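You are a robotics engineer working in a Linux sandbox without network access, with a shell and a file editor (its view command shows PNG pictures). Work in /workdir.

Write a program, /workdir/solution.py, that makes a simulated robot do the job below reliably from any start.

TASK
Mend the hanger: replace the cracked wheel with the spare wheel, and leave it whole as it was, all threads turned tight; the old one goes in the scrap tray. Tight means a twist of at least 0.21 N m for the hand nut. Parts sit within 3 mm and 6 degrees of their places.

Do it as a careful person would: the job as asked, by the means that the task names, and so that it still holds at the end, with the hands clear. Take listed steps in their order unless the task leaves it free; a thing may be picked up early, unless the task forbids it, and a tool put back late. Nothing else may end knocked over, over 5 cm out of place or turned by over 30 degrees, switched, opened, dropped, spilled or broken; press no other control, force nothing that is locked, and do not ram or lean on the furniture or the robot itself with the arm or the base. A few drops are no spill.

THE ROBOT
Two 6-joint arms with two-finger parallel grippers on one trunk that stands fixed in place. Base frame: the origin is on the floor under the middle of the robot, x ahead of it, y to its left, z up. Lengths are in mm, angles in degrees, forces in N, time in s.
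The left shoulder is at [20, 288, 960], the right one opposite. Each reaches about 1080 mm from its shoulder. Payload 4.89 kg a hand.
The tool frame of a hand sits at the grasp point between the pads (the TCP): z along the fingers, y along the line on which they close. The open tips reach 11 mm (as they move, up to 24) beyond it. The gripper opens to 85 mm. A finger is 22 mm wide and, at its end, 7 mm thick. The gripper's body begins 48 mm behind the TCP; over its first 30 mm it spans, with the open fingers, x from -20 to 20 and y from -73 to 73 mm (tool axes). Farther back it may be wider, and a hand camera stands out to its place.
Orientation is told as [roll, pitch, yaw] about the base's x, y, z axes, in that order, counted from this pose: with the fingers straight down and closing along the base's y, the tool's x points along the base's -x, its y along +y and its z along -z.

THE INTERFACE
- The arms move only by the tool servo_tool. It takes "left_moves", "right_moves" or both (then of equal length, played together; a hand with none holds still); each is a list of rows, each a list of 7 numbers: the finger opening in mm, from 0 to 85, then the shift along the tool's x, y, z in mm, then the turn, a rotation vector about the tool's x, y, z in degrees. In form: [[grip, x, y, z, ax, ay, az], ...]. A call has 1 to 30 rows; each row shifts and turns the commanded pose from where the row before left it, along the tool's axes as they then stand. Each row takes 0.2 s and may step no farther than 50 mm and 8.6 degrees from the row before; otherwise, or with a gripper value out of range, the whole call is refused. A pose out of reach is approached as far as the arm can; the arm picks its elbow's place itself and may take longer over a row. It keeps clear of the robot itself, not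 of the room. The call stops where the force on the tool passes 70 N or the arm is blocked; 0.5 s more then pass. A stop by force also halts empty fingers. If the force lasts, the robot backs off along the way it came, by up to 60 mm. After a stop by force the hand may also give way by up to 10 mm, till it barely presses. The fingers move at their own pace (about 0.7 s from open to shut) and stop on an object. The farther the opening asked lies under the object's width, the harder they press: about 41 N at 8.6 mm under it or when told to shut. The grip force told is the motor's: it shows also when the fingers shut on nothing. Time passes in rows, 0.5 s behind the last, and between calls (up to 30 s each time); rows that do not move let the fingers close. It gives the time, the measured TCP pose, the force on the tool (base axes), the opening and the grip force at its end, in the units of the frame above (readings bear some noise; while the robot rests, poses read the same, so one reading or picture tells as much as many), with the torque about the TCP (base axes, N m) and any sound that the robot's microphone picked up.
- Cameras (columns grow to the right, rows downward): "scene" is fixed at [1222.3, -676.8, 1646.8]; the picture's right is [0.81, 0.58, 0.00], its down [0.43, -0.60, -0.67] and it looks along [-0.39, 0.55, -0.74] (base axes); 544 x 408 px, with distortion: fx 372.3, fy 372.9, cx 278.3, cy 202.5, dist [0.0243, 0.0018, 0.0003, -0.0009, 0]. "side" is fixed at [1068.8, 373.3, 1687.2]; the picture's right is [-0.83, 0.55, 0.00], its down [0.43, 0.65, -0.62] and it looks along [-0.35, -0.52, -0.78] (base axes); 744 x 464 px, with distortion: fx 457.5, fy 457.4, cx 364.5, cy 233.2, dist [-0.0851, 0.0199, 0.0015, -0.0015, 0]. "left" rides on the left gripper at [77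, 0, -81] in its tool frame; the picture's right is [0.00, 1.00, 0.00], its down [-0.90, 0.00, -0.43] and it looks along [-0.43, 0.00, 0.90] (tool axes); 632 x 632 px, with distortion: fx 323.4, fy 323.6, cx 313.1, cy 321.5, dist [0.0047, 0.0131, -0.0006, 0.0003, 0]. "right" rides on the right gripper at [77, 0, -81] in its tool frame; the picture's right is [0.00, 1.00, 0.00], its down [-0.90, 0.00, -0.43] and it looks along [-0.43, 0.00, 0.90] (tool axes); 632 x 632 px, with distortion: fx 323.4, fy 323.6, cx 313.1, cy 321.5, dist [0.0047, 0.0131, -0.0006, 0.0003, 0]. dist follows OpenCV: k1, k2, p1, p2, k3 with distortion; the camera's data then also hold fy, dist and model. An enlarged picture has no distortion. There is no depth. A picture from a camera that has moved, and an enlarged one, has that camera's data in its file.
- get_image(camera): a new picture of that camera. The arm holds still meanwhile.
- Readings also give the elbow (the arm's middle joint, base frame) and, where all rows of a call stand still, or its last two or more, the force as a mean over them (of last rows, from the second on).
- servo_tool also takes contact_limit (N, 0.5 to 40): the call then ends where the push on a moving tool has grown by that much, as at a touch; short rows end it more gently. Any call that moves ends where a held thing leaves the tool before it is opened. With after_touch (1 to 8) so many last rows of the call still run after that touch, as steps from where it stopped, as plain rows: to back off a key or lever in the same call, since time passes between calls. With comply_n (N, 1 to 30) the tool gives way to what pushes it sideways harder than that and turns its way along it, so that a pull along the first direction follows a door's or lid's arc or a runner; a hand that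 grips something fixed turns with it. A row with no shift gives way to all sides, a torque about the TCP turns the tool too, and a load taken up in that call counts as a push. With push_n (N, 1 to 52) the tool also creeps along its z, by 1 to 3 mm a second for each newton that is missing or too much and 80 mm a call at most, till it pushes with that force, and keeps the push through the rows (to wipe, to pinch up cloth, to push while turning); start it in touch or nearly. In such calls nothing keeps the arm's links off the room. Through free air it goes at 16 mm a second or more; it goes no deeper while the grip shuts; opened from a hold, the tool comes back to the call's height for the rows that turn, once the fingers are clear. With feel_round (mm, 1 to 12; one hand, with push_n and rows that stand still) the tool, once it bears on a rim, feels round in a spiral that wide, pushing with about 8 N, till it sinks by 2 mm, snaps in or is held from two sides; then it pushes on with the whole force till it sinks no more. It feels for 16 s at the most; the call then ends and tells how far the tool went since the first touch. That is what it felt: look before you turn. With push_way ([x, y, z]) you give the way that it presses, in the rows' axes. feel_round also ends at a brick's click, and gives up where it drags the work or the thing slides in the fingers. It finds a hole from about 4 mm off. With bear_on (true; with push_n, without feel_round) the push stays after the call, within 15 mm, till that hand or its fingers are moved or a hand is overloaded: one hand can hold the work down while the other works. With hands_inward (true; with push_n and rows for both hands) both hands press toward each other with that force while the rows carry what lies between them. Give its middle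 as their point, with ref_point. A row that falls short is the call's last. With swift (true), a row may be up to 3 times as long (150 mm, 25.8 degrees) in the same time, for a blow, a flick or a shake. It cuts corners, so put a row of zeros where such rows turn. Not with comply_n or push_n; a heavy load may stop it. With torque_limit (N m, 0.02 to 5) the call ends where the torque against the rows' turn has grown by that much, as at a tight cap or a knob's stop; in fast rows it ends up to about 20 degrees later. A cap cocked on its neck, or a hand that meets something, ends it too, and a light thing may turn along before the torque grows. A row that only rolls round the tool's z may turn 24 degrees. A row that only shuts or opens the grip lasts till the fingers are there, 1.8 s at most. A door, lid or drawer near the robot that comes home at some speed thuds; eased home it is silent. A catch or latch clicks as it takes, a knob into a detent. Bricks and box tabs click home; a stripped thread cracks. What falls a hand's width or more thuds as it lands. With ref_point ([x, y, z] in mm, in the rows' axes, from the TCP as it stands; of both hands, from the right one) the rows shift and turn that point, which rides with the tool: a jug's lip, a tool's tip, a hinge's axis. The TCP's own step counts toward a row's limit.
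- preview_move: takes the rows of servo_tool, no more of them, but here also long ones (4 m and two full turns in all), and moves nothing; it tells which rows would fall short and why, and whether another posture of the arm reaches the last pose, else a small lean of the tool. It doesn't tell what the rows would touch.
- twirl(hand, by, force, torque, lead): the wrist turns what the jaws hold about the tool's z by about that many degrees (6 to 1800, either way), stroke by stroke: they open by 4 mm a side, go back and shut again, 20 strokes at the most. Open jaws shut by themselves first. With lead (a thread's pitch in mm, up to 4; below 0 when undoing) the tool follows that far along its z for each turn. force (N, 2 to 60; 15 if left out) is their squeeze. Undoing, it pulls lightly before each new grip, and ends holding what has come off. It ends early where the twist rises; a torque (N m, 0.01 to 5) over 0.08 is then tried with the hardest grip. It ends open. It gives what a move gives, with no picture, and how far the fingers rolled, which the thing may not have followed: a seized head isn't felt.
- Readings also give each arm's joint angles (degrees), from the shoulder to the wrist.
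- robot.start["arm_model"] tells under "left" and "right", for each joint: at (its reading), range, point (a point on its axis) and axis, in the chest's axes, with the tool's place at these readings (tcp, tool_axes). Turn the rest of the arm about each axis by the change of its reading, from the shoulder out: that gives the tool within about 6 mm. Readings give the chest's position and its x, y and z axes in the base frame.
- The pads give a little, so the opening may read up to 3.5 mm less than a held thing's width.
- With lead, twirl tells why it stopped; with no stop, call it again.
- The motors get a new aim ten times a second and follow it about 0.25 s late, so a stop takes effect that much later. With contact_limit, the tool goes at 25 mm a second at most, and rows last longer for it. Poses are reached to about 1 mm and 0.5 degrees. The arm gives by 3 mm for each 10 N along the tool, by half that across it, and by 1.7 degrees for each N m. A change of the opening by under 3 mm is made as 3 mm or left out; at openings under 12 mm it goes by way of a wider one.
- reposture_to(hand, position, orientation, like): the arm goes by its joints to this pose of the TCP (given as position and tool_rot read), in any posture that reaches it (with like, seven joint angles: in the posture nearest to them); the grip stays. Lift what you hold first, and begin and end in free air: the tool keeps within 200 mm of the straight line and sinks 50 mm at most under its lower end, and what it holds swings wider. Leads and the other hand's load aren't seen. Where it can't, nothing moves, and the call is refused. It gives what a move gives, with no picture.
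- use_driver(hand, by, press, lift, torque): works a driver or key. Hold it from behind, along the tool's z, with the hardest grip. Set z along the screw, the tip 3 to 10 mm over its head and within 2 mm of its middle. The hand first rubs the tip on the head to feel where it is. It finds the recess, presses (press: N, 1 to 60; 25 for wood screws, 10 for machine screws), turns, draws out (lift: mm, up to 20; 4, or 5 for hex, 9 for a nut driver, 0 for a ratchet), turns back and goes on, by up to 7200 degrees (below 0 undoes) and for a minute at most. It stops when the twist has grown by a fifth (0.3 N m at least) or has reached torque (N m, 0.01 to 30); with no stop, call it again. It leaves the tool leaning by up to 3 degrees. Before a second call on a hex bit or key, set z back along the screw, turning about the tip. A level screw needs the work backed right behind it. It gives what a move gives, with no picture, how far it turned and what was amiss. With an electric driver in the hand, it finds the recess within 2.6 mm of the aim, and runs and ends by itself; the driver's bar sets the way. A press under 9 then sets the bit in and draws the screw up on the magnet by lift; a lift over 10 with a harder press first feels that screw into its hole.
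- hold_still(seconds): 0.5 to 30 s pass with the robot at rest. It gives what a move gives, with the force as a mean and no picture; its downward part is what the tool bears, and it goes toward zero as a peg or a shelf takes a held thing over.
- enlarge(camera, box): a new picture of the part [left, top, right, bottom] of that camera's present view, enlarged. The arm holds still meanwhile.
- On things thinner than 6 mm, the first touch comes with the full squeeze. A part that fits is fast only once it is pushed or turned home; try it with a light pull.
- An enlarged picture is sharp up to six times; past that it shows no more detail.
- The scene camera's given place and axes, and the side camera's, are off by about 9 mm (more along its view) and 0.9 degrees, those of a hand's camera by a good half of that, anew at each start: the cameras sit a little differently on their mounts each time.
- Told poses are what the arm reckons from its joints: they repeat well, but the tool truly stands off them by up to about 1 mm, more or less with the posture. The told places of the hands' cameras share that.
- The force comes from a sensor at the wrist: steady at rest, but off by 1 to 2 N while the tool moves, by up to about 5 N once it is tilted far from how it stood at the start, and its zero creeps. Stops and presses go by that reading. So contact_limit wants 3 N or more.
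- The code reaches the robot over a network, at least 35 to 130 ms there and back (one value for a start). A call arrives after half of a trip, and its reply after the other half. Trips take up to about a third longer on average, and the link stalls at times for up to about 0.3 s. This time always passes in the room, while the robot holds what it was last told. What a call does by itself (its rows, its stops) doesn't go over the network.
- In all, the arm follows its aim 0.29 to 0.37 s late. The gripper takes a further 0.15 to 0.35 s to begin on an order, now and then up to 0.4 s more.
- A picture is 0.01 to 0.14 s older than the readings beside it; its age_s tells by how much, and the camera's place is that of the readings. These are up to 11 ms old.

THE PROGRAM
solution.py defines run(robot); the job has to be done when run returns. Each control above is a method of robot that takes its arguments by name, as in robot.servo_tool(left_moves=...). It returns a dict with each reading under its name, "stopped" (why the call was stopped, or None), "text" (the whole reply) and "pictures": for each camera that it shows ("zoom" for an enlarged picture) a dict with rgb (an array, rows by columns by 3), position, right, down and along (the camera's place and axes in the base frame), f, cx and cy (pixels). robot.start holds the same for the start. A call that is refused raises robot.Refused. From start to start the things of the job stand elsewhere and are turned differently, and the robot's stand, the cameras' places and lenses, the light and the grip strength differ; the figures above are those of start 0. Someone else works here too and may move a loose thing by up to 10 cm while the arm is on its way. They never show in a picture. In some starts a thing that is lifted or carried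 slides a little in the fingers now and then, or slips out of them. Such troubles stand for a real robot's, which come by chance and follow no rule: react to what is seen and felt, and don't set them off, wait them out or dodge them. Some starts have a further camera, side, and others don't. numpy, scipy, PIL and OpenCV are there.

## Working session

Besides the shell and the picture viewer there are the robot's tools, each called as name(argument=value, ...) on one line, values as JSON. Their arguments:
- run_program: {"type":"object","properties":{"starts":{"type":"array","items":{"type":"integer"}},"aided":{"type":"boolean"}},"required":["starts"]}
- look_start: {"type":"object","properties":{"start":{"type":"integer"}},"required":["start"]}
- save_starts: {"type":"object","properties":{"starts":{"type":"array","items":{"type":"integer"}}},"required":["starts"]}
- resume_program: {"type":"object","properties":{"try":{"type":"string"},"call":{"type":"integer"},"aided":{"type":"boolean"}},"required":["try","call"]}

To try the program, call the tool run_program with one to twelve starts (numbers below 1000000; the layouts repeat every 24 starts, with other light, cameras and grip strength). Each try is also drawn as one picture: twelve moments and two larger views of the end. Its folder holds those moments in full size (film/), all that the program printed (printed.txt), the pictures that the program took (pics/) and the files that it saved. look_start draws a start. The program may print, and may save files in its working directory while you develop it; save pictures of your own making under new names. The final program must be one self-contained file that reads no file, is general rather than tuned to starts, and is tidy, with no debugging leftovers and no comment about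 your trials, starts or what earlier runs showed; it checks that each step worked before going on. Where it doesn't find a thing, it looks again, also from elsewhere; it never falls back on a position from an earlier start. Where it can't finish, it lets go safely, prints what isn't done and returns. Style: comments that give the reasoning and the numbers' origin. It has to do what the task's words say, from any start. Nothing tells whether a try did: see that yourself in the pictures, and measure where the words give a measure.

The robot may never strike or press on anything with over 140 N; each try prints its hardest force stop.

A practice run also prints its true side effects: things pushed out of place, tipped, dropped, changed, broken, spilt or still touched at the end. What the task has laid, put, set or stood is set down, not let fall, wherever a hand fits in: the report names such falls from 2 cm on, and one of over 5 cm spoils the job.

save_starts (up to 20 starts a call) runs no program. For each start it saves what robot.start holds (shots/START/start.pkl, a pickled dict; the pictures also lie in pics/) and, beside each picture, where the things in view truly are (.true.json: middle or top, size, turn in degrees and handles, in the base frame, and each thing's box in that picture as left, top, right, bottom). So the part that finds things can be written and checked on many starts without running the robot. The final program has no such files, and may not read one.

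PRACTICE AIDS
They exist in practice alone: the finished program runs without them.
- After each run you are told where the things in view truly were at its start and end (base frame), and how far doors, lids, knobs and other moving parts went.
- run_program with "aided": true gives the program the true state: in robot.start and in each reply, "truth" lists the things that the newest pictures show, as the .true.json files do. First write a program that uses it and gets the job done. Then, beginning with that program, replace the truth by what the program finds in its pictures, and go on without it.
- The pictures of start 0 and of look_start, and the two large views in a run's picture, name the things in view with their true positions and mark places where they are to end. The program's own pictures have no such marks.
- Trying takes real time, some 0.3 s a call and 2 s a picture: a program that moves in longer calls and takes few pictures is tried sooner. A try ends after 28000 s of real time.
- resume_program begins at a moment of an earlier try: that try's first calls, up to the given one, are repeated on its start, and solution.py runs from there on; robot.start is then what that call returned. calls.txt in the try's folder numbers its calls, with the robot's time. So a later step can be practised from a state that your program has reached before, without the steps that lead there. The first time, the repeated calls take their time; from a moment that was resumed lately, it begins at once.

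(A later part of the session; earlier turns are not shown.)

```bash
cd /workdir && cat src/5_job.py | head -330
```

```text
# ---------------------------------------------------------------- the job

PITCH = 1.25            # of the M8 thread
THREAD = 7.5            # how far over its seat a free nut rests on its stud: six turns
TIGHT = 0.38            # N m: well over the 0.21 asked for, and within what the pads can turn
SQUEEZE = 10.0          # this far under a part's width the fingers press with all their force
FOUND = 0.6             # share of its outline that lies on edges where a thing really is
OVERVIEWS = [Pose(p, hand_axes(0, -20)) for p in ((640, -250, 1230), (660, -80, 1230), (640, 90, 1220))]
HELPER_REST = Pose([430, 400, 1200], hand_axes(-20, -20))


class Job:
    def __init__(self, robot):
        readings = dict(robot.start)
        DEV["r"] = readings  #dev
        self.hand, self.helper = Hand(robot, "right", readings), Hand(robot, "left", readings)
        self.camera = Camera(self.hand)
        self.bench = Bench()
        self.spare = Body(WHEEL)
        self.held = None        # the part in the hand
        self.grip = None        # the hand's pose in that part's axes
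        self.undone = {}        # per nut, the degrees by which it is off its seat

    # ------------------------------------------------------------ getting about

    def travel(self, goal):
        """Up, across and down, as low as what stands on the way allows."""
        hand, start = self.hand, self.hand.pose
        shape, known = hand_kind(hand.read("width")), self.bench.obstacles(self.held)
        z = max(start.p[2], goal.p[2])
        ends = min(clearance(pose, shape, known) for pose in (start, goal))
        while any(clearance(pose, shape, known) < min(ends - 1, 8)
                  for pose in way(start.at_height(z), goal.at_height(z), 20)):
            z += 20
        corners = [drawn_in(pose.at_height(z)) for pose in (start, goal) if z > pose.p[2] + 8]
        for pose in (*corners, goal):
            first, *between, last = way(hand.pose, pose, 25 if self.held else 38)
            hand.follow([first, *map(drawn_in, between), last])
        if norm(hand.pose.p - goal.p) > 8:
            raise Mishap("the hand didn't get where it was sent")

    def stand_over(self, point, distance, yaw):
        """Point the fingers at a place from a distance, leaning as reach and room demand."""
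        options = []
        for lean in range(0, 45, 5):
            for extra in (0, -20, 20, -40, 40):
                axes = turn([0, -lean, 0]) @ hand_axes(yaw + extra)
                options += [(lean / 10 + abs(extra) / 10 + abs(aside) / 15,
                             Pose(point - distance * axes[:, 2] + [0, aside, 0], axes))
                            for aside in (0, 30, -30, 70, -70)]
        pose = self.bench.choose("right", self.hand.opening, options, 0, self.held)[1]
        if pose is None:
            raise Mishap("a place to look from is out of reach")
        self.travel(pose)

    # ------------------------------------------------------------ finding things

    def scenery(self):
        """All that can hide something from the camera."""
        if self.held:
            self.held.pose = self.hand.pose * self.grip.inverse()
        return self.bench.bodies()

    def discover(self, body, views, centre, half):
        """Search pictures for a thing standing on the bench. Tells whether it was found."""
        others = [other for other in self.scenery() if other is not body]
        best = 0.25, None
        for view in views:
            for score, pose in search(view, body.kind, Pose([*centre[:2], self.bench.level]), half):
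                trial = Body(body.kind, pose)
                if score > best[0] and all(other.gap(trial.middle[None])[0] > 4 for other in others):
                    quality = fit([view], trial, others)
                    note("   candidate", body.kind.name, round(score, 2), round(quality, 2), trial.pose.p)  #dev
                    if quality > FOUND - 0.1 and score * quality > best[0]:
                        best = score * quality, trial.pose
        if best[1]:
            body.pose = best[1]
        return best[1] is not None

    def overviews(self):
        views = []
        for pose in OVERVIEWS:
            self.travel(pose)
            views.append(self.camera.picture())
        return views

    def confirm(self, body, view=None):
        """Measure where a thing stands, from the hand's present place.

        If it isn't there any more it is looked for, and the answer is False: the hand has to
        come and measure anew.
        """
        view = view or self.camera.close_up(body.middle, body.kind.radius + 20)
        trial = Body(body.kind, body.pose)
        others = [other for other in self.scenery() if other is not body]
        quality = fit([view], trial, others)
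        if quality < FOUND + 0.1:
            again = Body(body.kind, search(view, body.kind, body.pose, 16, 1)[0][1])
            better = fit([view], again, others)
            if better > quality:
                trial, quality = again, better
        note("confirm", body.kind.name, round(quality, 2), trial.pose.p, round(trial.pose.yaw, 1), "moved", trial.pose.p - body.pose.p, truth(body)); snap(view, [trial], others)  #dev
        if quality > FOUND:
            body.pose = trial.pose
            return True
        for yaw in (-20, -130):
            self.stand_over(body.pose.p, 200, yaw)
            if self.discover(body, [self.camera.picture()], body.pose.p, 150):
                return False
        if not self.discover(body, self.overviews(), body.pose.p, 350):
            raise Mishap(f"the {body.kind.name} is nowhere to be seen")
        return False

    def find_hanger(self):
        """Find the bench's level and the hanger, and which of its wheels is the cracked one."""
        bench, centre = self.bench, (800, -100)
        self.helper.move(HELPER_REST)
        self.hand.opening = 85
        views = self.overviews()
        bench.level = bench_level(views, centre)
        found = []
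        for view in (views[1], views[2], views[0]):
            for score, pose in search(view, bench.hanger.kind, Pose([*centre, bench.level]), 300):
                trial = Body(bench.hanger.kind, pose)
                found.append((score * fit([view], trial, [], UPRIGHT, reaches=(4, 3, 2, 2)), trial.pose))
            score, bench.hanger.pose = max(found, key=lambda one: one[0])
            note("hanger", bench.level, [round(one[0], 2) for one in found], bench.hanger.pose.p)  #dev
            if score > 0.42:
                break
        if score < 0.25:
            raise Mishap("the hanger is nowhere to be seen")
        bench.level = bench.hanger.pose.p[2]
        bench.leaflet = leaflet_points(views, bench.hanger.pose.p)
        return views

    def calibrate(self, overviews):
        """Learn how the camera sits by seeing the hanger from four sides, and touch it for
        the bench's true level. Returns a picture of its surroundings."""
        bench, hanger, hand, mount = self.bench, self.bench.hanger, self.hand, self.camera.mount
        views, places = [], []
        across = np.clip(wrap(hanger.pose.yaw + 150, 180) - 60, -150, 15)
        # Turning the hand shows the camera's shift; only stepping aside shows its twist.
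        for aside, distance, yaw in (((-25, 45, 0), 200, 0), ((-45, 0, 0), 150, -130),
                                     ((10, 35, 0), 140, -65), ((0, 0, 0), 120, across)):
            self.stand_over(hanger.pose.p + aside, distance, yaw)
            if not views:
                surroundings = self.camera.picture()
            views.append(self.camera.close_up(hanger.middle, 100))
            hanger.pose = search(views[-1], hanger.kind, hanger.pose, 30, 1)[0][1]
            quality = fit(views[-1:], hanger, [], UPRIGHT, reaches=(4, 3, 2, 1, 0.6))
            note("cal view", round(quality, 2), hanger.pose.p, hanger.pose.yaw); snap(views[-1], [hanger])  #dev
            if quality < FOUND:
                raise Mishap("the hanger isn't where it was seen")
            places.append(hanger.pose.p)

        hand.set_opening(0)
        top = PLATE.seat + PLATE.height
        tip = min(([x, 0, tip_reach(0)] for x in (-11, 11)), key=lambda point: hand.pose(point)[2])
        aim = Pose(hanger.pose([0, 0, top]) - tip_reach(0) * hand.pose.R[:, 2], hand.pose.R)
        hand.move(aim.moved(22 * UP))
        touched = hand.move(aim.moved(-15 * UP), 2, contact_limit=4)
        level = hand.pose(tip)[2] - top
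        hand.move(aim.moved(40 * UP))
        if not touched:
            raise Mishap("the hanger isn't where it was seen")

        # Each view saw the hanger displaced by the mount's shift, turned as the camera was.
        terms = np.concatenate([np.c_[np.eye(3)[:, :2], -view.camera.R] for view in views])
        solution = np.linalg.lstsq(terms, np.concatenate(places - level * UP), rcond=None)[0]
        hanger.pose = Pose([*solution[:2], level], hanger.pose.R)
        mount.error = mount.error * Pose(solution[2:])
        quality = fit(views, hanger, [], reaches=(5, 4, 3, 2, 1, 0.6), mount=mount)
        note("close only", hanger.pose.yaw)  #dev
        agreeing = [view for view in overviews if fit([view], Body(hanger.kind, hanger.pose), []) > FOUND]
        fit(views + agreeing, hanger, [], mount=mount)
        note("calibrated", round(quality, 2), hanger.pose.p, hanger.pose.yaw, mount.error.p, Rotation.from_matrix(mount.error.R).as_rotvec(degrees=True), truth(hanger))  #dev
        if quality < FOUND:
            mount.error = Pose()
            raise Mishap("the pictures of the hanger disagree")
        bench.level = level

        # The old wheel is yellowed and has dark cracks: it is the one that reflects less blue.
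        def blue(stud):
            face = hanger.pose(raised(disc(46, 0, 1, x=stud).corners, WHEEL.seat + WHEEL.height + 1.5))
            tones = [view.tones(face[None])[0][view.sees(face, [hanger])] for view in views]
            return np.mean(np.concatenate(tones) @ [1, -1, -1])

        note("blue", [blue(x) for x in STUDS])  #dev
        for kind, stud in zip((CRACKED, WHEEL), sorted(STUDS, key=blue)):
            bench.mount(bench.part(kind), stud)
        return surroundings

    def look_round(self):
        bench = self.bench
        views = self.find_hanger()
        views.append(self.calibrate(views))
        bench.leaflet = leaflet_points(views[:3], bench.hanger.pose.p)
        for body in (bench.tray, self.spare):
            if not self.discover(body, views, bench.hanger.pose.p, 450):
                raise Mishap(f"the {body.kind.name} is nowhere to be seen")
            note("found", body.kind.name, body.pose.p)  #dev
        bench.parts.append(self.spare)
        bench.chart(views)

    # ------------------------------------------------------------ taking and putting

    def above(self, pose, place):
        """A hand pose raised so far that a part held at that place is at carrying height."""
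        return pose.moved((self.bench.level + CARRY - place.p[2]) * UP)

    def plan_grip(self, part, goal):
        """The hand's pose on a part, leaning no more than both ends of its way demand."""
        bench, place, best = self.bench, self.bench.pose_of(part), (-math.inf, None)
        if part in self.undone:
            return Pose(self.on_nut(part), hand_axes(np.clip(self.hand.yaw, *bench.swing(part))))
        for pitch in (0, -8, 8, -16, 16, -24, 24, -32, 32, -40, 40):
            if -abs(pitch) / 4 <= best[0]:
                break
            grip = grip_on(part.kind, pitch)
            here, pose = bench.hand_at(part, place, grip, part.kind.width + 14)
            there = bench.hand_at(part, goal, grip, part.kind.width + 6)[0]
            if here + there - abs(pitch) / 4 > best[0]:
                best = here + there - abs(pitch) / 4, pose
        if best[1] is None:
            raise Mishap(f"the hand can't get at the {part.kind.name}")
        note("plan", part.kind.name, round(best[0], 1), hand_angles(best[1]))  #dev
        return best[1]

    def reach_for(self, part, goal=None):
        """Bring the open fingers round a part, after a look at it from just above."""
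        bench, hand = self.bench, self.hand
        hand.opening = part.kind.width + 14
        for _ in range(4):
            place, pose = bench.pose_of(part), self.plan_grip(part, goal)
            self.travel(self.above(pose, place))
            if self.confirm(part if part.stud is None else bench.hanger):
                aim = bench.pose_of(part) * place.inverse() * pose
                if norm(aim.p - pose.p) < 6:
                    break
        else:
            raise Mishap(f"the {part.kind.name} doesn't stay in one place")
        hand.move(self.above(aim, place))
        if hand.move(aim, 5, contact_limit=6):
            raise Mishap(f"the fingers met something beside the {part.kind.name}")
        hand.settle(aim)

    def take(self, part, goal):
        bench, hand = self.bench, self.hand
        self.reach_for(part, goal)
        if part in self.undone:
            self.unscrew(part)
            grip = grip_on(NUT, 0)
        else:
            hand.set_opening(part.kind.width - SQUEEZE)
            grip = bench.pose_of(part).inverse() * hand.pose
            yaw, pitch, _ = hand_angles(grip)       # the pads have squared and centred it
            grip.R = hand_axes(yaw - wrap(yaw, part.kind.period or 1e-3), pitch)
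            grip.p -= (grip.p @ grip.R[:, 1]) * grip.R[:, 1]
        note("gripped", part.kind.name, hand.read("width"), hand.read("gripper_force"), hand.read("force"))  #dev
        if not hand.holds(part.kind):
            raise Mishap(f"the fingers missed the {part.kind.name}")
        self.held, self.grip = part, grip
        self.raise_held()
        bench.mount(part, None)

    def raise_held(self):
        """Straight up, and slowly: a part that binds on its stud would lift the frame."""
        hand = self.hand
        hand.move(self.above(hand.pose, hand.pose * self.grip.inverse()), 6)
        if not hand.holds(self.held.kind):
            raise Mishap(f"the {self.held.kind.name} slipped out")

    def check_grip(self, view):
        """See whether the held part has slid or turned between the pads."""
        part, hand = self.held, self.hand
        if not hand.holds(part.kind):
            raise Mishap(f"the {part.kind.name} slipped out")
        expected = hand.pose * self.grip.inverse()
        trial = Body(part.kind, expected)
        quality = fit([view], trial, [], BETWEEN_PADS, hand.pose.R)
        slide = expected.inverse() * trial.pose
        note("in hand", part.kind.name, round(quality, 2), (trial.middle - Body(part.kind, expected).middle) @ hand.pose.R, round(slide.tilt, 1), expected.p, truth(trial)); snap(view, [trial])  #dev
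        if quality > FOUND and (norm(slide.p) > 2 or slide.tilt > 4):
            self.grip = trial.pose.inverse() * hand.pose

    def lower(self, aim):
        """Down till the held part bears on something. Returns how far over the aim that is."""
        hand = self.hand
        if not hand.move(hand.pose.at_height(aim.p[2] - 6), 2.5, contact_limit=4):
            raise Mishap(f"the {self.held.kind.name} found nothing to stand on")
        return hand.pose.p[2] - aim.p[2]

    def put(self, support, offset):
        """Set the held part down at an offset from the hanger or the tray, or on the bench."""
        bench, hand, part = self.bench, self.hand, self.held
        opening = part.kind.width + (6 if support is bench.tray else 12)
        for _ in range(4):
            place = support.pose * offset if support else offset
            pose = bench.hand_at(part, place, self.grip, opening)[1]
            if pose is None:
                raise Mishap(f"the hand can't get to where the {part.kind.name} goes")
            final = place.inverse() * pose * self.grip.inverse()
            self.travel(self.above(pose, place))
            view = self.camera.close_up(place.at_height(bench.level + 40).p, 100)
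            self.check_grip(view)
            if not support:
                break
            if self.confirm(support, view) and norm(support.pose(offset.p) - place.p) < 6:
                place = support.pose * offset
                break
        else:
            raise Mishap(f"the {support.kind.name} doesn't stay in one place")
        aim = place * final * self.grip
        hand.settle(self.above(aim, place))
        if support is not bench.hanger and hand.move(aim.moved(5 * UP), 5, contact_limit=6):
            raise Mishap(f"something is in the way of the {part.kind.name}")
        high = self.lower(aim)
        note("lowered", part.kind.name, round(high, 1), hand.pose.p - aim.p, hand.read("force"))  #dev
        for _ in range(3):      # it may catch on the stud's end, its shoulder or the wheel's bore
            if high < 2.5 or support is not bench.hanger:
                break
            hand.run([hand.row()] * 3, push_n=8, feel_round=3, push_way=list(-hand.pose.R[2]))
            note("felt", hand.readings["text"][-300:], hand.pose.p - aim.p)  #dev
            hand.move(hand.pose.moved(UP))
            high = self.lower(aim)
            note("lowered", part.kind.name, round(high, 1), hand.pose.p - aim.p, hand.read("force"))  #dev
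        if abs(high) > (2.5 if support is bench.hanger else 4):
            raise Mishap(f"the {part.kind.name} stopped {high:.0f} mm over its place")
        part.pose = (hand.pose * self.grip.inverse()).at_height(place.p[2])
        part.pose = flat(part.pose.p, part.pose.yaw)
```

```bash
cd /workdir && cat src/5_job.py | tail -n +331; cat src/dev.py; cat lg; cat build.sh; cat ed.py
```

```text
        hand.set_opening(opening)
        self.held = None
        if support is bench.hanger:
            bench.mount(part, offset.p[0])
        hand.move(self.above(hand.pose, place), 15)

    def transfer(self, part, support=None, offset=None):
        offset = offset or self.bench.free_spot(part)
        if not self.held:
            self.take(part, support.pose * offset if support else offset)
        self.put(support, offset)

    def fit_on(self, part, stud):
        rest = part.kind.seat + (THREAD if part.kind is NUT else 0)
        self.transfer(part, self.bench.hanger, Pose([stud, 0, rest]))

    # ------------------------------------------------------------ the nuts

    def on_nut(self, nut):
        """Where the TCP belongs to grip a nut that is on its stud."""
        rise = np.clip(self.undone[nut] / 360 * PITCH, 0, THREAD)
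        return self.bench.pose_of(nut)(grip_on(NUT, 0).p) + rise * UP

    def regrip(self, nut, yaw):
        """Open, swing round to a yaw and take the nut again."""
        hand, rows = self.hand, []
        if hand.opening < NUT.width:
            hand.opening = NUT.width + 8
            rows.append(hand.row())
        rows += hand.roll_rows(hand.yaw - yaw, 24)
        rows.append(hand.row([0, 0, hand.pose.p[2] - self.on_nut(nut)[2]]))
        hand.opening = NUT.width - SQUEEZE
        hand.run(rows + [hand.row()])
        if not hand.holds(NUT):
            raise Mishap("the fingers missed the nut")

    def twist(self, nut, angle, rate, **limits):
        """Turn the gripped nut, on with a positive angle, and keep count of it."""
        hand, before = self.hand, self.hand.yaw
        try:
            return hand.run(hand.roll_rows(angle, rate, PITCH), **limits)
        finally:
            self.undone[nut] += hand.yaw - before
            note("   twist", round(self.undone[nut]), hand.read("position"), hand.read("force"), hand.read("torque"), hand.read("width"))  #dev

    def loosen(self, nut):
        """A sixth of a turn takes all the tension out."""
        self.undone.setdefault(nut, 0.0)
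        self.reach_for(nut)
        low, high = self.bench.swing(nut)
        while self.undone[nut] < 50:
            self.regrip(nut, np.clip(self.hand.yaw, low, max(low, high - 60)))
            self.twist(nut, -min(60, high - low), 8)
        self.leave(nut)

    def unscrew(self, nut):
        """Turn a nut off, till a light pull no longer brings the hanger's weight along."""
        hand, (low, high) = self.hand, self.bench.swing(nut)
        empty = hand.rest()[0][2]
        while self.undone[nut] < 360 * (THREAD / PITCH + 4):
            self.regrip(nut, low)
            self.twist(nut, low - high, 24)
            if self.undone[nut] > 360 * (THREAD / PITCH + 0.5):
                hand.run([hand.row([0, 0, -2])] * 2)
                pull = empty - hand.rest()[0][2]
                note("pull", pull)  #dev
                if pull < 2:
                    del self.undone[nut]
                    return
                hand.run([hand.row([0, 0, 2])] * 2)
        raise Failure("a nut doesn't come off its stud")

    def run_down(self, nut):
        """Spin a nut on till half a turn is left. Beyond that the loose frame would turn along."""
        hand = self.hand
        self.undone.setdefault(nut, 360 * THREAD / PITCH)
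        self.reach_for(nut)
        low, high = self.bench.swing(nut)
        while self.undone[nut] > 220:
            self.regrip(nut, high)
            if self.twist(nut, min(high - low, self.undone[nut] - 180), 24, torque_limit=0.12):
                break
        self.leave(nut)

    def tighten(self, nut):
        hand = self.hand
        self.reach_for(nut)
        low, high = self.bench.swing(nut)
        zero, twist = hand.rest()[1][2], 0.0
        while twist < TIGHT:
            if self.undone[nut] < -360 * (THREAD / PITCH + 1):
                raise Failure("a nut turns without getting tight")
            if hand.opening > NUT.width or hand.yaw < low + 4:
                self.regrip(nut, high)
            if twist < 0.12:
                self.twist(nut, hand.yaw - low, 7, torque_limit=0.14)
            else:               # the twist grows by about 0.012 N m a degree
                self.twist(nut, 3, 3)
            twist = hand.rest()[1][2] - zero
            note("tight?", round(twist, 3))  #dev
        self.undone[nut] = 0.0
        self.leave(nut)

    def leave(self, nut):
        self.hand.set_opening(NUT.width + 12)
        self.hand.move(self.hand.pose.at_height(self.bench.level + CARRY + grip_on(NUT, 0).p[2]), 15)

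    def with_frame_held(self, work, nuts):
        """Work on the nuts while the left hand presses the frame's stem to the bench.

        Alone the frame spins at 0.15 N m. On the stem, 80 mm from either nut, 20 N hold it.
        """
        bench, helper = self.bench, self.helper
        self.hand.opening = NUT.width + 14
        self.stand_over(bench.hanger.pose.p, 120, -150)
        if not self.confirm(bench.hanger):
            raise Mishap("the hanger has been moved")
        pose, helper.opening = bench.stem_hold(), ASTRIDE
        note("hold", pose.p, hand_angles(pose), spare_reach("left", pose))  #dev
        near, far = pose.moved(12 * UP), pose.moved(40 * UP - 130 * pose.R[:, 2])
        try:
            helper.move(far)
            helper.move(near, 20)
            helper.settle(near)
            touched = helper.move(pose.moved(-6 * UP), 2, contact_limit=4)
            note("held", helper.pose.p - pose.p)  #dev
            if not touched or abs(helper.pose.p[2] - pose.p[2]) > 3.5:
                raise Mishap("the left hand missed the frame")
            helper.run([helper.row()] * 5, push_n=20, push_way=list(-pose.R[2]), bear_on=True)
            bench.helper = np.concatenate([Body(kind, helper.pose).surface()
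                                           for kind in (hand_kind(ASTRIDE), WRIST)])
            for nut in nuts:
                work(nut)
        finally:
            bench.helper = np.empty((0, 3))
            helper.move(helper.pose.moved(20 * UP), 8)
            helper.move(far)
            helper.move(HELPER_REST)

    # ------------------------------------------------------------ the whole

    def recover(self):
        """After a mishap: get clear, with the part if it is still held."""
        hand = self.hand
        if self.held and hand.holds(self.held.kind):
            self.raise_held()
            return
        if self.held and self.held.stud is None:
            self.held.pose = flat([*hand.pose.p[:2], self.bench.level])
        self.held = None
        hand.set_opening(min(hand.read("width") + 10, 85))
        hand.move(hand.pose.at_height(max(hand.pose.p[2], self.bench.level + CARRY + 25)), 10)

    def attempt(self, step, *arguments):
        for _ in range(5):
            try:
                return step(*arguments)
            except Mishap as mishap:
                reason = str(mishap)
                note("MISHAP", reason); snap(self.camera.picture(), []); note(truth())  #dev
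                if self.bench.level:
                    with suppress(Mishap):
                        self.recover()
        raise Failure(reason)

    def steps(self):
        """What is to be done, in order, as (words, method, arguments...)."""
        bench = self.bench
        yield "find the hanger, the spare wheel and the tray", self.look_round
        cracked, plate = bench.part(CRACKED), bench.part(PLATE)
        stud = cracked.stud
        bush, collar = bench.part(BUSH, stud), bench.part(COLLAR, stud)
        nuts = [bench.part(NUT, x) for x in STUDS]
        yield "loosen the nuts", self.with_frame_held, self.loosen, nuts[::-1]
        for part in (*nuts, plate, collar, bush):
            yield f"take off the {part.kind.name}", self.transfer, part
        yield ("put the cracked wheel in the tray", self.transfer, cracked, bench.tray,
               Pose([0, 0, TRAY_FLOOR]))
        for part, x in ((self.spare, stud), (bush, stud), (collar, stud), (plate, 0.0)):
            yield f"fit the {part.kind.name}", self.fit_on, part, x
        for nut, x in zip(nuts[::-1], STUDS[::-1]):
            yield "set a nut on its stud", self.fit_on, nut, x
            yield "run the nut down", self.run_down, nut
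        yield "tighten the nuts", self.with_frame_held, self.tighten, nuts
        yield "draw back", self.travel, OVERVIEWS[1]


def run(robot):
    job = Job(robot)
    for words, *step in job.steps():
        note("=====", words)  #dev
        try:
            job.attempt(*step)
        except Failure as failure:
            print(f"Not done: couldn't {words}, since {failure}.")
            return
    print("Done.", DEV["r"]["t"], DEV["mishaps"])
import time as _time
DEV = {"log": open("log.txt", "w"), "r": {}, "n": 0, "t0": _time.time(), "mishaps": []}
def note(*a):
    if a and a[0] == "MISHAP": DEV["mishaps"].append((DEV["r"].get("t"), a[1][:70]))
    f = lambda x: np.round(x, 1).tolist() if isinstance(x, np.ndarray) else round(float(x), 2) if isinstance(x, float) else x
    print(DEV["r"].get("t"), *map(f, a), file=DEV["log"], flush=True)
def truth(body=None):
    T = [t for t in DEV["r"].get("truth", []) if "size" in t and "centre" in t]
    if body is None:
        return [(t["name"], t["centre"], t.get("tilt")) for t in T if max(t["size"]) < 150 and t["centre"][0] < 1000]
    if not T: return ""
    if body.kind.name == "hanger":
        T = [t for t in T if t["name"] == "hanger frame"]
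        return T and ("TRUE", flat(T[0]["centre"], T[0]["yaw"])([0, 33.5, 0])[:2].round(1).tolist(), T[0]["yaw"])
    t = min(T, key=lambda t: norm(body.middle - t["centre"]))
    return "TRUE", t["name"], t["centre"], t.get("tilt")
def snap(v, bodies, others=()):
    im = (255 * (v.rgb[..., ::-1] / 255.) ** 0.8).astype(np.uint8).copy()
    for b in bodies:
        for u in v.project(b.pose(v.edges(b, others)[0])):
            cv2.circle(im, tuple(np.round(u * 16).astype(int).tolist()), 14, (0, 255, 0), -1, cv2.LINE_AA, 4)
    DEV["n"] += 1
    cv2.imwrite("s%03d_%04d.jpg" % (DEV["n"], DEV["r"].get("t", 0)), im)
#!/bin/bash
grep -v -e twist -e candidate -e '^[0-9.]* \[(' -e 'cal view' -e blue -e ' leaflet' -e 'as much as was asked' runs/$1/log.txt | sed -e 's/stopped in row/row/; s/np.float64//g' | tr -d "'," | cut -c1-${2:-170}
#!/bin/bash
# build.sh [final]: join src/ into solution.py
cd /workdir
if [ "$1" = final ]; then cat src/[0-9]_*.py | grep -v '#dev$' > solution.py
else cat src/[0-9]_*.py src/dev.py $1 > solution.py; fi
python3 -m py_compile solution.py && wc -l solution.py
S,V,M,B,J=['/workdir/src/'+f+'.py' for f in ('1_shapes','2_vision','3_motion','4_bench','5_job')]
def sub(f,a,b):
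    s=open(f).read(); assert s.count(a)>=1,(f,a); open(f,'w').write(s.replace(a,b,1))
def between(f,a,b,new):
    s=open(f).read(); i=s.index(a); j=s.index(b,i) if b else len(s); open(f,'w').write(s[:i]+new+s[j:])
```

```bash
cd /workdir && sed -i "s/-e twist /-e twist -e ' text ' /" lg && ./lg 014_start6 200 | tail -n 90
```

```text
449.7 confirm hanger 0.67 [837.6 -231.7 861.2] -89.5 moved [0.3 -0.5 0.0] (TRUE [837.5 -230.4] -89.0)
458.1 lowered spare wheel -0.3 [0.7 -0.1 -0.3] [0.1 1.0 1.1]
461.3 ===== fit the bush
461.3 plan bush -1.0 [-110.2 0.0 0.0]
465.4 confirm bush 0.98 [748.1 -115.2 861.2] -149.6 moved [0.4 2.1 0.0] (TRUE bronze bush [749.0 -115.0 873.0] 0)
472.8 gripped bush 30.0 37.4 [0.3 0.7 0.1]
478.4 in hand bush 0.95 [-1.1 0.0 1.6] 2.5 [837.1 -186.4 939.2] (TRUE bronze bush [837.0 -186.0 951.0] 0)
478.4 confirm hanger 0.66 [838.3 -232.3 861.2] -90.0 moved [0.7 -0.5 0.0] (TRUE [837.5 -230.4] -89.0)
487.8 lowered bush 20.0 [0.3 0.5 20.0] [0.5 0.8 -0.8]
506.5 felt _elbow: [376.9 -377.9 1239.0]
right joints allow a turn about the tools z of: [120.0 -230.0]
the right tool went since the first touch: [-2.1 -1.8 -1.1]
chest position: [0.0 0.0 960.0]
chest axes: [[1.0 0.0 0.0001] [0.0 1.0 0.0001] [-0.0001 -0.0001 1.0]]
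head pan tilt: [-12.4 38.6] [-1.8 -1.5 -2.7]
508.5 lowered bush -2.8 [-3.0 -0.5 -2.8] [2.0 -2.0 1.0]
508.5 MISHAP the bush stopped -3 mm over its place
512.8 in hand bush 0.92 [-0.2 0.0 -1.2] 2.7 [837.9 -187.3 938.9] (TRUE bronze bush [837.0 -186.0 954.0] 0)
512.8 confirm hanger 0.78 [836.7 -231.2 861.2] -86.2 moved [-1.6 1.1 0.0] (TRUE [837.4 -230.7] -86.0)
524.1 MISHAP the bush found nothing to stand on
528.4 in hand bush 0.94 [-0.4 0.0 -1.7] 4.2 [833.2 -186.3 939.4] (TRUE bronze bush [833.0 -186.0 954.0] 2)
528.4 confirm hanger 0.77 [836.5 -230.6 861.2] -85.6 moved [-0.2 0.6 0.0] (TRUE [836.4 -230.1] -85.0)
539.0 lowered bush -0.3 [-0.4 0.3 -0.3] [0.6 0.5 0.9]
542.1 ===== fit the collar
542.1 plan collar -2.5 [-70.0 0.0 0.0]
544.7 confirm collar 0.98 [866.0 -126.7 861.2] -111.2 moved [-0.0 0.2 0.0] (TRUE black collar [866.0 -127.0 864.0] 0)
553.9 gripped collar 21.6 36.1 [0.9 0.6 -0.1]
558.7 in hand collar 0.94 [-0.3 0.0 0.5] 0.9 [833.5 -185.7 939.2] (TRUE black collar [834.0 -186.0 943.0] 0)
558.7 confirm hanger 0.7 [836.0 -230.2 861.2] -85.1 moved [-0.4 0.4 0.0] (TRUE [836.4 -230.1] -85.0)
566.1 lowered collar 0.0 [-0.0 0.2 0.0] [0.9 0.6 0.7]
568.6 ===== fit the side plate
568.6 plan side plate -0.7 [-45.3 0.0 0.0]
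570.4 confirm side plate 0.98 [796.4 -341.4 861.2] -45.6 moved [0.7 -1.1 0.0] (TRUE side plate [796.0 -340.0 864.0] 0)
580.4 gripped side plate 30.0 38.8 [-0.2 0.5 0.1]
585.4 in hand side plate 0.98 [-0.1 0.0 0.6] 0.1 [835.8 -230.1 938.8] (TRUE side plate [836.0 -229.0 942.0] 0)
585.4 confirm hanger 0.91 [836.1 -229.6 861.2] -85.0 moved [0.1 0.6 0.0] (TRUE [836.4 -230.1] -85.0)
590.0 lowered side plate 6.9 [0.6 -0.1 6.9] [0.7 0.5 -2.9]
607.7 felt _elbow: [361.1 -391.0 1258.0]
right joints allow a turn about the tools z of: [80.0 -260.0]
the right tool went since the first touch: [-2.1 -1.0 -0.6]
chest position: [0.0 -0.1 960.0]
chest axes: [[1.0 0.0 0.0001] [0.0 1.0 0.0001] [-0.0001 -0.0001 1.0]]
head pan tilt: [-12.4 38.6] [-2.1 -1.3 -0.1]
609.6 lowered side plate -0.4 [-2.9 -0.8 -0.4] [0.2 0.0 1.0]
612.4 ===== set a nut on its stud
612.4 plan hand nut -2.6 [-49.9 0.0 0.0]
614.4 confirm hand nut 1.0 [900.3 -360.0 861.2] -47.8 moved [-0.2 -0.4 0.0] (TRUE hand nut [901.0 -360.0 868.0] 0)
620.8 gripped hand nut 30.0 33.8 [0.5 0.6 0.5]
625.8 in hand hand nut 0.97 [-0.4 0.0 0.5] 0.7 [840.1 -274.3 939.3] (TRUE hand nut [840.0 -274.0 947.0] 0)
625.8 confirm hanger 0.52 [834.1 -230.2 861.2] -85.0 moved [-2.1 -0.6 0.0] (TRUE [834.4 -230.1] -85.0)
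633.5 in hand hand nut 0.97 [-0.9 -0.0 0.8] 1.2 [837.0 -276.0 939.7] (TRUE hand nut [838.0 -276.0 947.0] 1)
633.5 confirm hanger 0.58 [833.8 -230.2 861.2] -84.7 moved [0.3 0.3 0.0] (TRUE [834.4 -230.1] -85.0)
641.3 in hand hand nut 0.91 [0.2 0.0 -0.7] 1.0 [837.4 -275.0 938.4] (TRUE hand nut [838.0 -275.0 946.0] 0)
641.3 confirm hanger 0.63 [833.6 -230.3 861.2] -84.7 moved [-0.1 0.0 0.0] (TRUE [834.4 -230.1] -85.0)
647.9 lowered hand nut 0.3 [-0.0 -0.2 0.3] [-1.1 0.3 0.5]
650.5 ===== run the nut down
652.1 confirm hanger 0.62 [833.5 -230.5 861.2] -84.9 moved [-0.2 -0.1 0.0] (TRUE [834.4 -231.1] -85.0)
731.9 ===== set a nut on its stud
731.9 plan hand nut -0.1 [-50.0 0.0 0.0]
734.1 confirm hand nut 0.96 [765.5 -164.3 861.2] -48.3 moved [-0.1 0.1 0.0] (TRUE hand nut [766.0 -165.0 868.0] 0)
740.5 gripped hand nut 29.5 35.5 [0.8 0.5 0.8]
745.0 in hand hand nut 1.0 [-0.4 -0.0 0.5] 0.9 [829.4 -185.0 939.2] (TRUE hand nut [830.0 -186.0 946.0] 0)
745.0 confirm hanger 0.71 [834.1 -230.8 861.2] -85.1 moved [0.7 -0.4 0.0] (TRUE [834.4 -231.1] -85.0)
751.4 lowered hand nut 0.4 [-0.1 0.4 0.4] [0.0 0.0 0.8]
754.0 ===== run the nut down
754.9 confirm hanger 0.57 [834.2 -231.0 861.2] -85.2 moved [0.1 -0.1 0.0] (TRUE [834.4 -231.1] -85.0)
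762.0 confirm hanger 0.53 [834.1 -230.9 861.2] -85.4 moved [0.1 0.3 0.0] (TRUE [834.4 -231.1] -85.0)
768.5 confirm hanger 0.52 [834.1 -231.0 861.2] -85.4 moved [0.5 0.2 0.0] (TRUE [834.4 -231.1] -85.0)
774.7 confirm hanger 0.52 [834.1 -231.1 861.2] -85.4 moved [0.4 0.2 0.0] (TRUE [834.4 -231.1] -85.0)
777.9 MISHAP the hand nut doesnt stay in one place
784.1 confirm hanger 0.52 [834.1 -231.1 861.2] -85.4 moved [0.4 -0.1 0.0] (TRUE [834.4 -231.1] -85.0)
791.4 confirm hanger 0.53 [834.4 -230.9 861.2] -85.4 moved [0.6 0.6 0.0] (TRUE [834.4 -231.1] -85.0)
799.0 confirm hanger 0.54 [834.3 -230.9 861.2] -85.3 moved [0.5 0.6 0.0] (TRUE [834.4 -231.1] -85.0)
805.3 confirm hanger 0.52 [834.2 -231.0 861.2] -85.3 moved [0.3 0.6 0.0] (TRUE [834.4 -231.1] -85.0)
808.4 MISHAP the hand nut doesnt stay in one place
814.6 confirm hanger 0.53 [834.2 -230.9 861.2] -85.4 moved [0.4 0.8 0.0] (TRUE [834.4 -231.1] -85.0)
821.1 confirm hanger 0.52 [834.4 -231.1 861.2] -85.4 moved [0.3 0.2 0.0] (TRUE [834.4 -231.1] -85.0)
827.5 confirm hanger 0.53 [834.1 -230.9 861.2] -85.3 moved [0.1 0.4 0.0] (TRUE [834.4 -231.1] -85.0)
833.7 confirm hanger 0.54 [834.2 -230.8 861.2] -85.4 moved [0.1 0.4 0.0] (TRUE [834.4 -231.1] -85.0)
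836.9 MISHAP the hand nut doesnt stay in one place
842.7 confirm hanger 0.5 [834.2 -231.4 861.2] -85.4 moved [0.3 0.2 0.0] (TRUE [834.4 -231.1] -85.0)
849.2 confirm hanger 0.53 [834.0 -230.9 861.2] -85.3 moved [-0.1 0.5 0.0] (TRUE [834.4 -231.1] -85.0)
855.6 confirm hanger 0.53 [834.2 -231.0 861.2] -85.4 moved [0.5 0.2 0.0] (TRUE [834.4 -231.1] -85.0)
862.1 confirm hanger 0.53 [833.9 -231.0 861.2] -85.4 moved [-0.1 0.6 0.0] (TRUE [834.4 -231.1] -85.0)
865.3 MISHAP the hand nut doesnt stay in one place
871.7 confirm hanger 0.5 [834.0 -231.3 861.2] -85.3 moved [0.2 0.1 0.0] (TRUE [834.4 -231.1] -85.0)
878.4 confirm hanger 0.53 [834.2 -231.0 861.2] -85.4 moved [0.0 0.3 0.0] (TRUE [834.4 -231.1] -85.0)
884.8 confirm hanger 0.55 [834.1 -231.1 861.2] -85.4 moved [0.3 0.3 0.0] (TRUE [834.4 -231.1] -85.0)
891.1 confirm hanger 0.51 [834.3 -231.1 861.2] -85.4 moved [0.3 0.1 0.0] (TRUE [834.4 -231.1] -85.0)
894.3 MISHAP the hand nut doesnt stay in one place
```

```bash
cd /workdir && ./lg 014_start1 200 | head -60; grep -n -m3 'hardest' runs/014_start1/log.txt | cut -c1-400; ls runs/014_start1 | head -80
```

```text
0.0 ===== find the hanger the spare wheel and the tray
10.2 hanger 874.0 [0.54 0.14 0.13] [797.0 -81.4 856.0]
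38.1 close only -98.71
38.1 calibrated 0.86 [792.2 -75.8 860.6] -98.76 [0.8 1.5 -3.3] [0.3 0.6 0.0] (TRUE [792.1 -76.2] -99.0)
38.1 found scrap tray [787.7 269.8 860.6]
38.1 found spare wheel [812.1 78.0 860.6]
38.1 ===== loosen the nuts
48.7 confirm hanger 0.89 [791.8 -75.7 860.6] -98.8 moved [-0.5 0.0 0.0] (TRUE [792.1 -76.2] -99.0)
48.7 hold [718.3 -63.4 891.4] [-21.2 -35.0 -0.0] 224.32
61.4 held [-0.5 0.6 0.2]
66.5 confirm hanger 0.9 [792.1 -75.7 860.6] -98.8 moved [0.3 0.1 0.0] (TRUE [792.1 -76.2] -99.0)
78.4 confirm hanger 0.82 [791.9 -75.7 860.6] -98.8 moved [-0.2 -0.1 0.0] (TRUE [792.1 -76.2] -99.0)
99.1 ===== take off the hand nut
101.4 confirm hanger 0.86 [792.4 -75.8 860.6] -98.8 moved [0.5 -0.0 0.0] (TRUE [792.1 -76.2] -99.0)
198.2 pull 0.0
198.2 gripped hand nut 30.0 32.1 [-0.5 0.2 0.2]
202.8 in hand hand nut 0.97 [-0.9 -0.0 0.0] 0.2 [708.1 -129.9 938.0] (TRUE hand nut [708.0 -130.0 946.0] 0)
209.6 lowered hand nut -0.2 [-0.0 -0.1 -0.2] [-0.5 0.3 1.2]
213.2 ===== take off the hand nut
215.0 confirm hanger 0.9 [792.5 -75.6 860.6] -98.2 moved [0.1 0.2 0.0] (TRUE [792.2 -75.7] -98.0)
336.8 pull -0.3
336.8 gripped hand nut 30.0 35.2 [-0.4 0.0 0.4]
339.7 in hand hand nut 1.0 [-0.3 -0.0 0.8] 0.1 [858.3 -139.2 937.7] (TRUE hand nut [859.0 -139.0 945.0] 1)
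347.5    stop right [859.4 -138.2 905.1] [-1.8 -0.4 1.1] [0.07 -0.23 -0.07] row 15 (right hand): the arm was blocked (forearm on something outside); the commanded pose is now the measured one
347.5 MISHAP something is in the way of the hand nut
353.0 in hand hand nut 0.85 [-0.7 -0.0 1.2] 0.5 [858.5 -138.5 938.9] (TRUE hand nut [859.0 -139.0 946.0] 0)
361.6 lowered hand nut 0.5 [-0.3 0.6 0.5] [-0.2 0.3 1.1]
365.2 ===== take off the side plate
365.2 plan side plate -1.7 [-98.2 0.0 0.0]
367.6 confirm hanger 0.8 [792.5 -75.9 860.6] -98.1 moved [0.0 -0.3 0.0] (TRUE [792.2 -75.7] -98.0)
376.9 gripped side plate 30.0 35.6 [-0.3 0.4 0.6]
380.9 in hand side plate 0.76 [-1.0 -0.0 0.7] 1.2 [726.4 50.2 939.0] (TRUE side plate [727.0 50.0 943.0] 0)
386.7 lowered side plate -0.5 [0.6 -0.4 -0.5] [-0.3 0.3 -1.8]
390.5 ===== take off the collar
390.5 plan collar -0.2 [-48.1 0.0 0.0]
392.9 confirm hanger 0.77 [792.7 -75.9 860.6] -98.1 moved [0.2 0.0 0.0] (TRUE [792.2 -75.7] -98.0)
402.6 gripped collar 22.0 32.9 [0.0 0.7 1.1]
407.4    stop right [703.0 137.7 966.3] [-0.3 0.2 0.5] [-0.02 -0.02 -0.05] row 9 (right hand): the held thing left the tool; the commanded pose is now the measured one
407.4 MISHAP row 9 (right hand): the held thing left the tool; the commanded pose is now the measured one
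410.1 plan collar 0.0 [-50.0 0.0 0.0]
412.0 confirm collar 0.0 [703.1 137.8 860.6] 0.0 moved [0.1 0.1 0.0] (TRUE black collar [725.0 92.0 872.0] 0)
431.2 MISHAP the collar is nowhere to be seen
434.4 plan collar 0.0 [-50.0 0.0 0.0]
439.6 confirm collar 0.02 [686.3 121.2 860.6] -0.0 moved [-16.7 -16.5 0.0] (TRUE black collar [725.0 92.0 872.0] 0)
458.7 MISHAP the collar is nowhere to be seen
461.9 plan collar 0.0 [-50.0 0.0 0.0]
467.0 confirm collar 0.0 [703.0 137.7 860.6] 0.0 moved [0.0 0.0 0.0] (TRUE black collar [725.0 92.0 872.0] 0)
486.0 MISHAP the collar is nowhere to be seen
489.2 plan collar 0.0 [-50.0 0.0 0.0]
494.4 confirm collar 0.02 [686.3 121.3 860.6] -0.0 moved [-16.7 -16.4 0.0] (TRUE black collar [725.0 92.0 872.0] 0)
513.7 MISHAP the collar is nowhere to be seen
73:347.5    text ['the right forearm leant on something, up to 85 N', 'hardest press of base, trunk or arm so far: 77 N', 'stops so far: 1']
77:350.6    text ['hardest press of base, trunk or arm so far: 77 N', 'stops so far: 1']
78:352.0    text ['hardest press of base, trunk or arm so far: 77 N', 'stops so far: 1']
calls.txt
film
film.png
log.txt
pics
printed.txt
s001_0016.jpg
s002_0022.jpg
s003_0026.jpg
s004_0030.jpg
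s005_0048.jpg
s006_0066.jpg
s007_0078.jpg
s008_0101.jpg
s009_0202.jpg
s010_0215.jpg
s011_0339.jpg
s012_0347.jpg
s013_0353.jpg
s014_0367.jpg
s015_0380.jpg
s016_0392.jpg
s017_0407.jpg
s018_0412.jpg
s019_0431.jpg
s020_0439.jpg
s021_0458.jpg
s022_0467.jpg
s023_0486.jpg
s024_0494.jpg
s025_0513.jpg
solution.py
```

```bash
cd /workdir && ls runs/014_start1/film; cat runs/014_start1/printed.txt | tail -20; grep -n -E '^ *[0-9]+' runs/014_start1/calls.txt | awk '$0 ~ /34[0-9]\./' | cut -c1-300 | head; ./lg 014_start11 200 | head -40
```

```text
00_0s.png
01_26s.png
02_52s.png
03_76s.png
04_99s.png
05_126s.png
06_173s.png
07_215s.png
08_272s.png
09_340s.png
10_422s.png
11_517s.png
Not done: couldn't take off the collar, since the collar is nowhere to be seen.
161:161 340.8 s servo_tool
162:162 341.8 s servo_tool
163:163 342.8 s servo_tool
164:164 343.8 s servo_tool
165:165 347.5 s servo_tool
166:166 347.6 s get_image
0.0 ===== find the hanger the spare wheel and the tray
10.4 hanger 860.0 [0.68 0.19 0.15] [880.8 -97.6 848.6]
39.2 close only -81.5
39.2 calibrated 0.84 [870.7 -93.1 860.5] -81.53 [1.8 3.2 -10.1] [0.3 0.3 0.0] (TRUE [871.2 -93.3] -82.0)
39.2 found scrap tray [888.2 112.1 860.5]
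39.2 found spare wheel [764.7 110.9 860.5]
39.2 ===== loosen the nuts
50.3 confirm hanger 0.84 [870.9 -92.9 860.5] -81.5 moved [0.2 0.2 0.0] (TRUE [871.2 -93.3] -82.0)
50.3 hold [797.0 -102.8 891.3] [-5.2 -35.0 0.0] 122.14
62.0 held [0.1 -0.3 -0.0]
67.2 confirm hanger 0.86 [870.6 -93.1 860.5] -81.5 moved [-0.3 -0.1 0.0] (TRUE [871.2 -93.3] -82.0)
80.9 confirm hanger 0.87 [870.8 -93.4 860.5] -81.6 moved [0.3 -0.3 0.0] (TRUE [871.2 -93.3] -82.0)
101.8 ===== take off the hand nut
104.2 confirm hanger 0.87 [870.8 -93.0 860.5] -81.6 moved [0.0 0.4 0.0] (TRUE [871.1 -92.8] -81.0)
200.3 pull 0.3
200.3 gripped hand nut 30.0 35.4 [-0.2 -0.7 -0.6]
204.8 in hand hand nut 0.88 [-0.2 -0.0 -0.0] 0.7 [774.0 -167.7 938.6] (TRUE hand nut [774.0 -168.0 947.0] 1)
214.3 lowered hand nut -0.1 [0.4 -0.7 -0.1] [0.0 -0.5 1.3]
218.3 ===== take off the hand nut
220.0 confirm hanger 0.88 [871.1 -92.5 860.5] -81.1 moved [0.3 0.5 0.0] (TRUE [871.1 -91.8] -81.0)
312.9 pull 1.2
312.9 gripped hand nut 30.0 32.4 [0.1 -0.3 -0.3]
314.3 MISHAP the hand cant get to where the hand nut goes
315.6 MISHAP the hand cant get to where the hand nut goes
317.1 MISHAP the hand cant get to where the hand nut goes
318.7 MISHAP the hand cant get to where the hand nut goes
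320.4 MISHAP the hand cant get to where the hand nut goes
```

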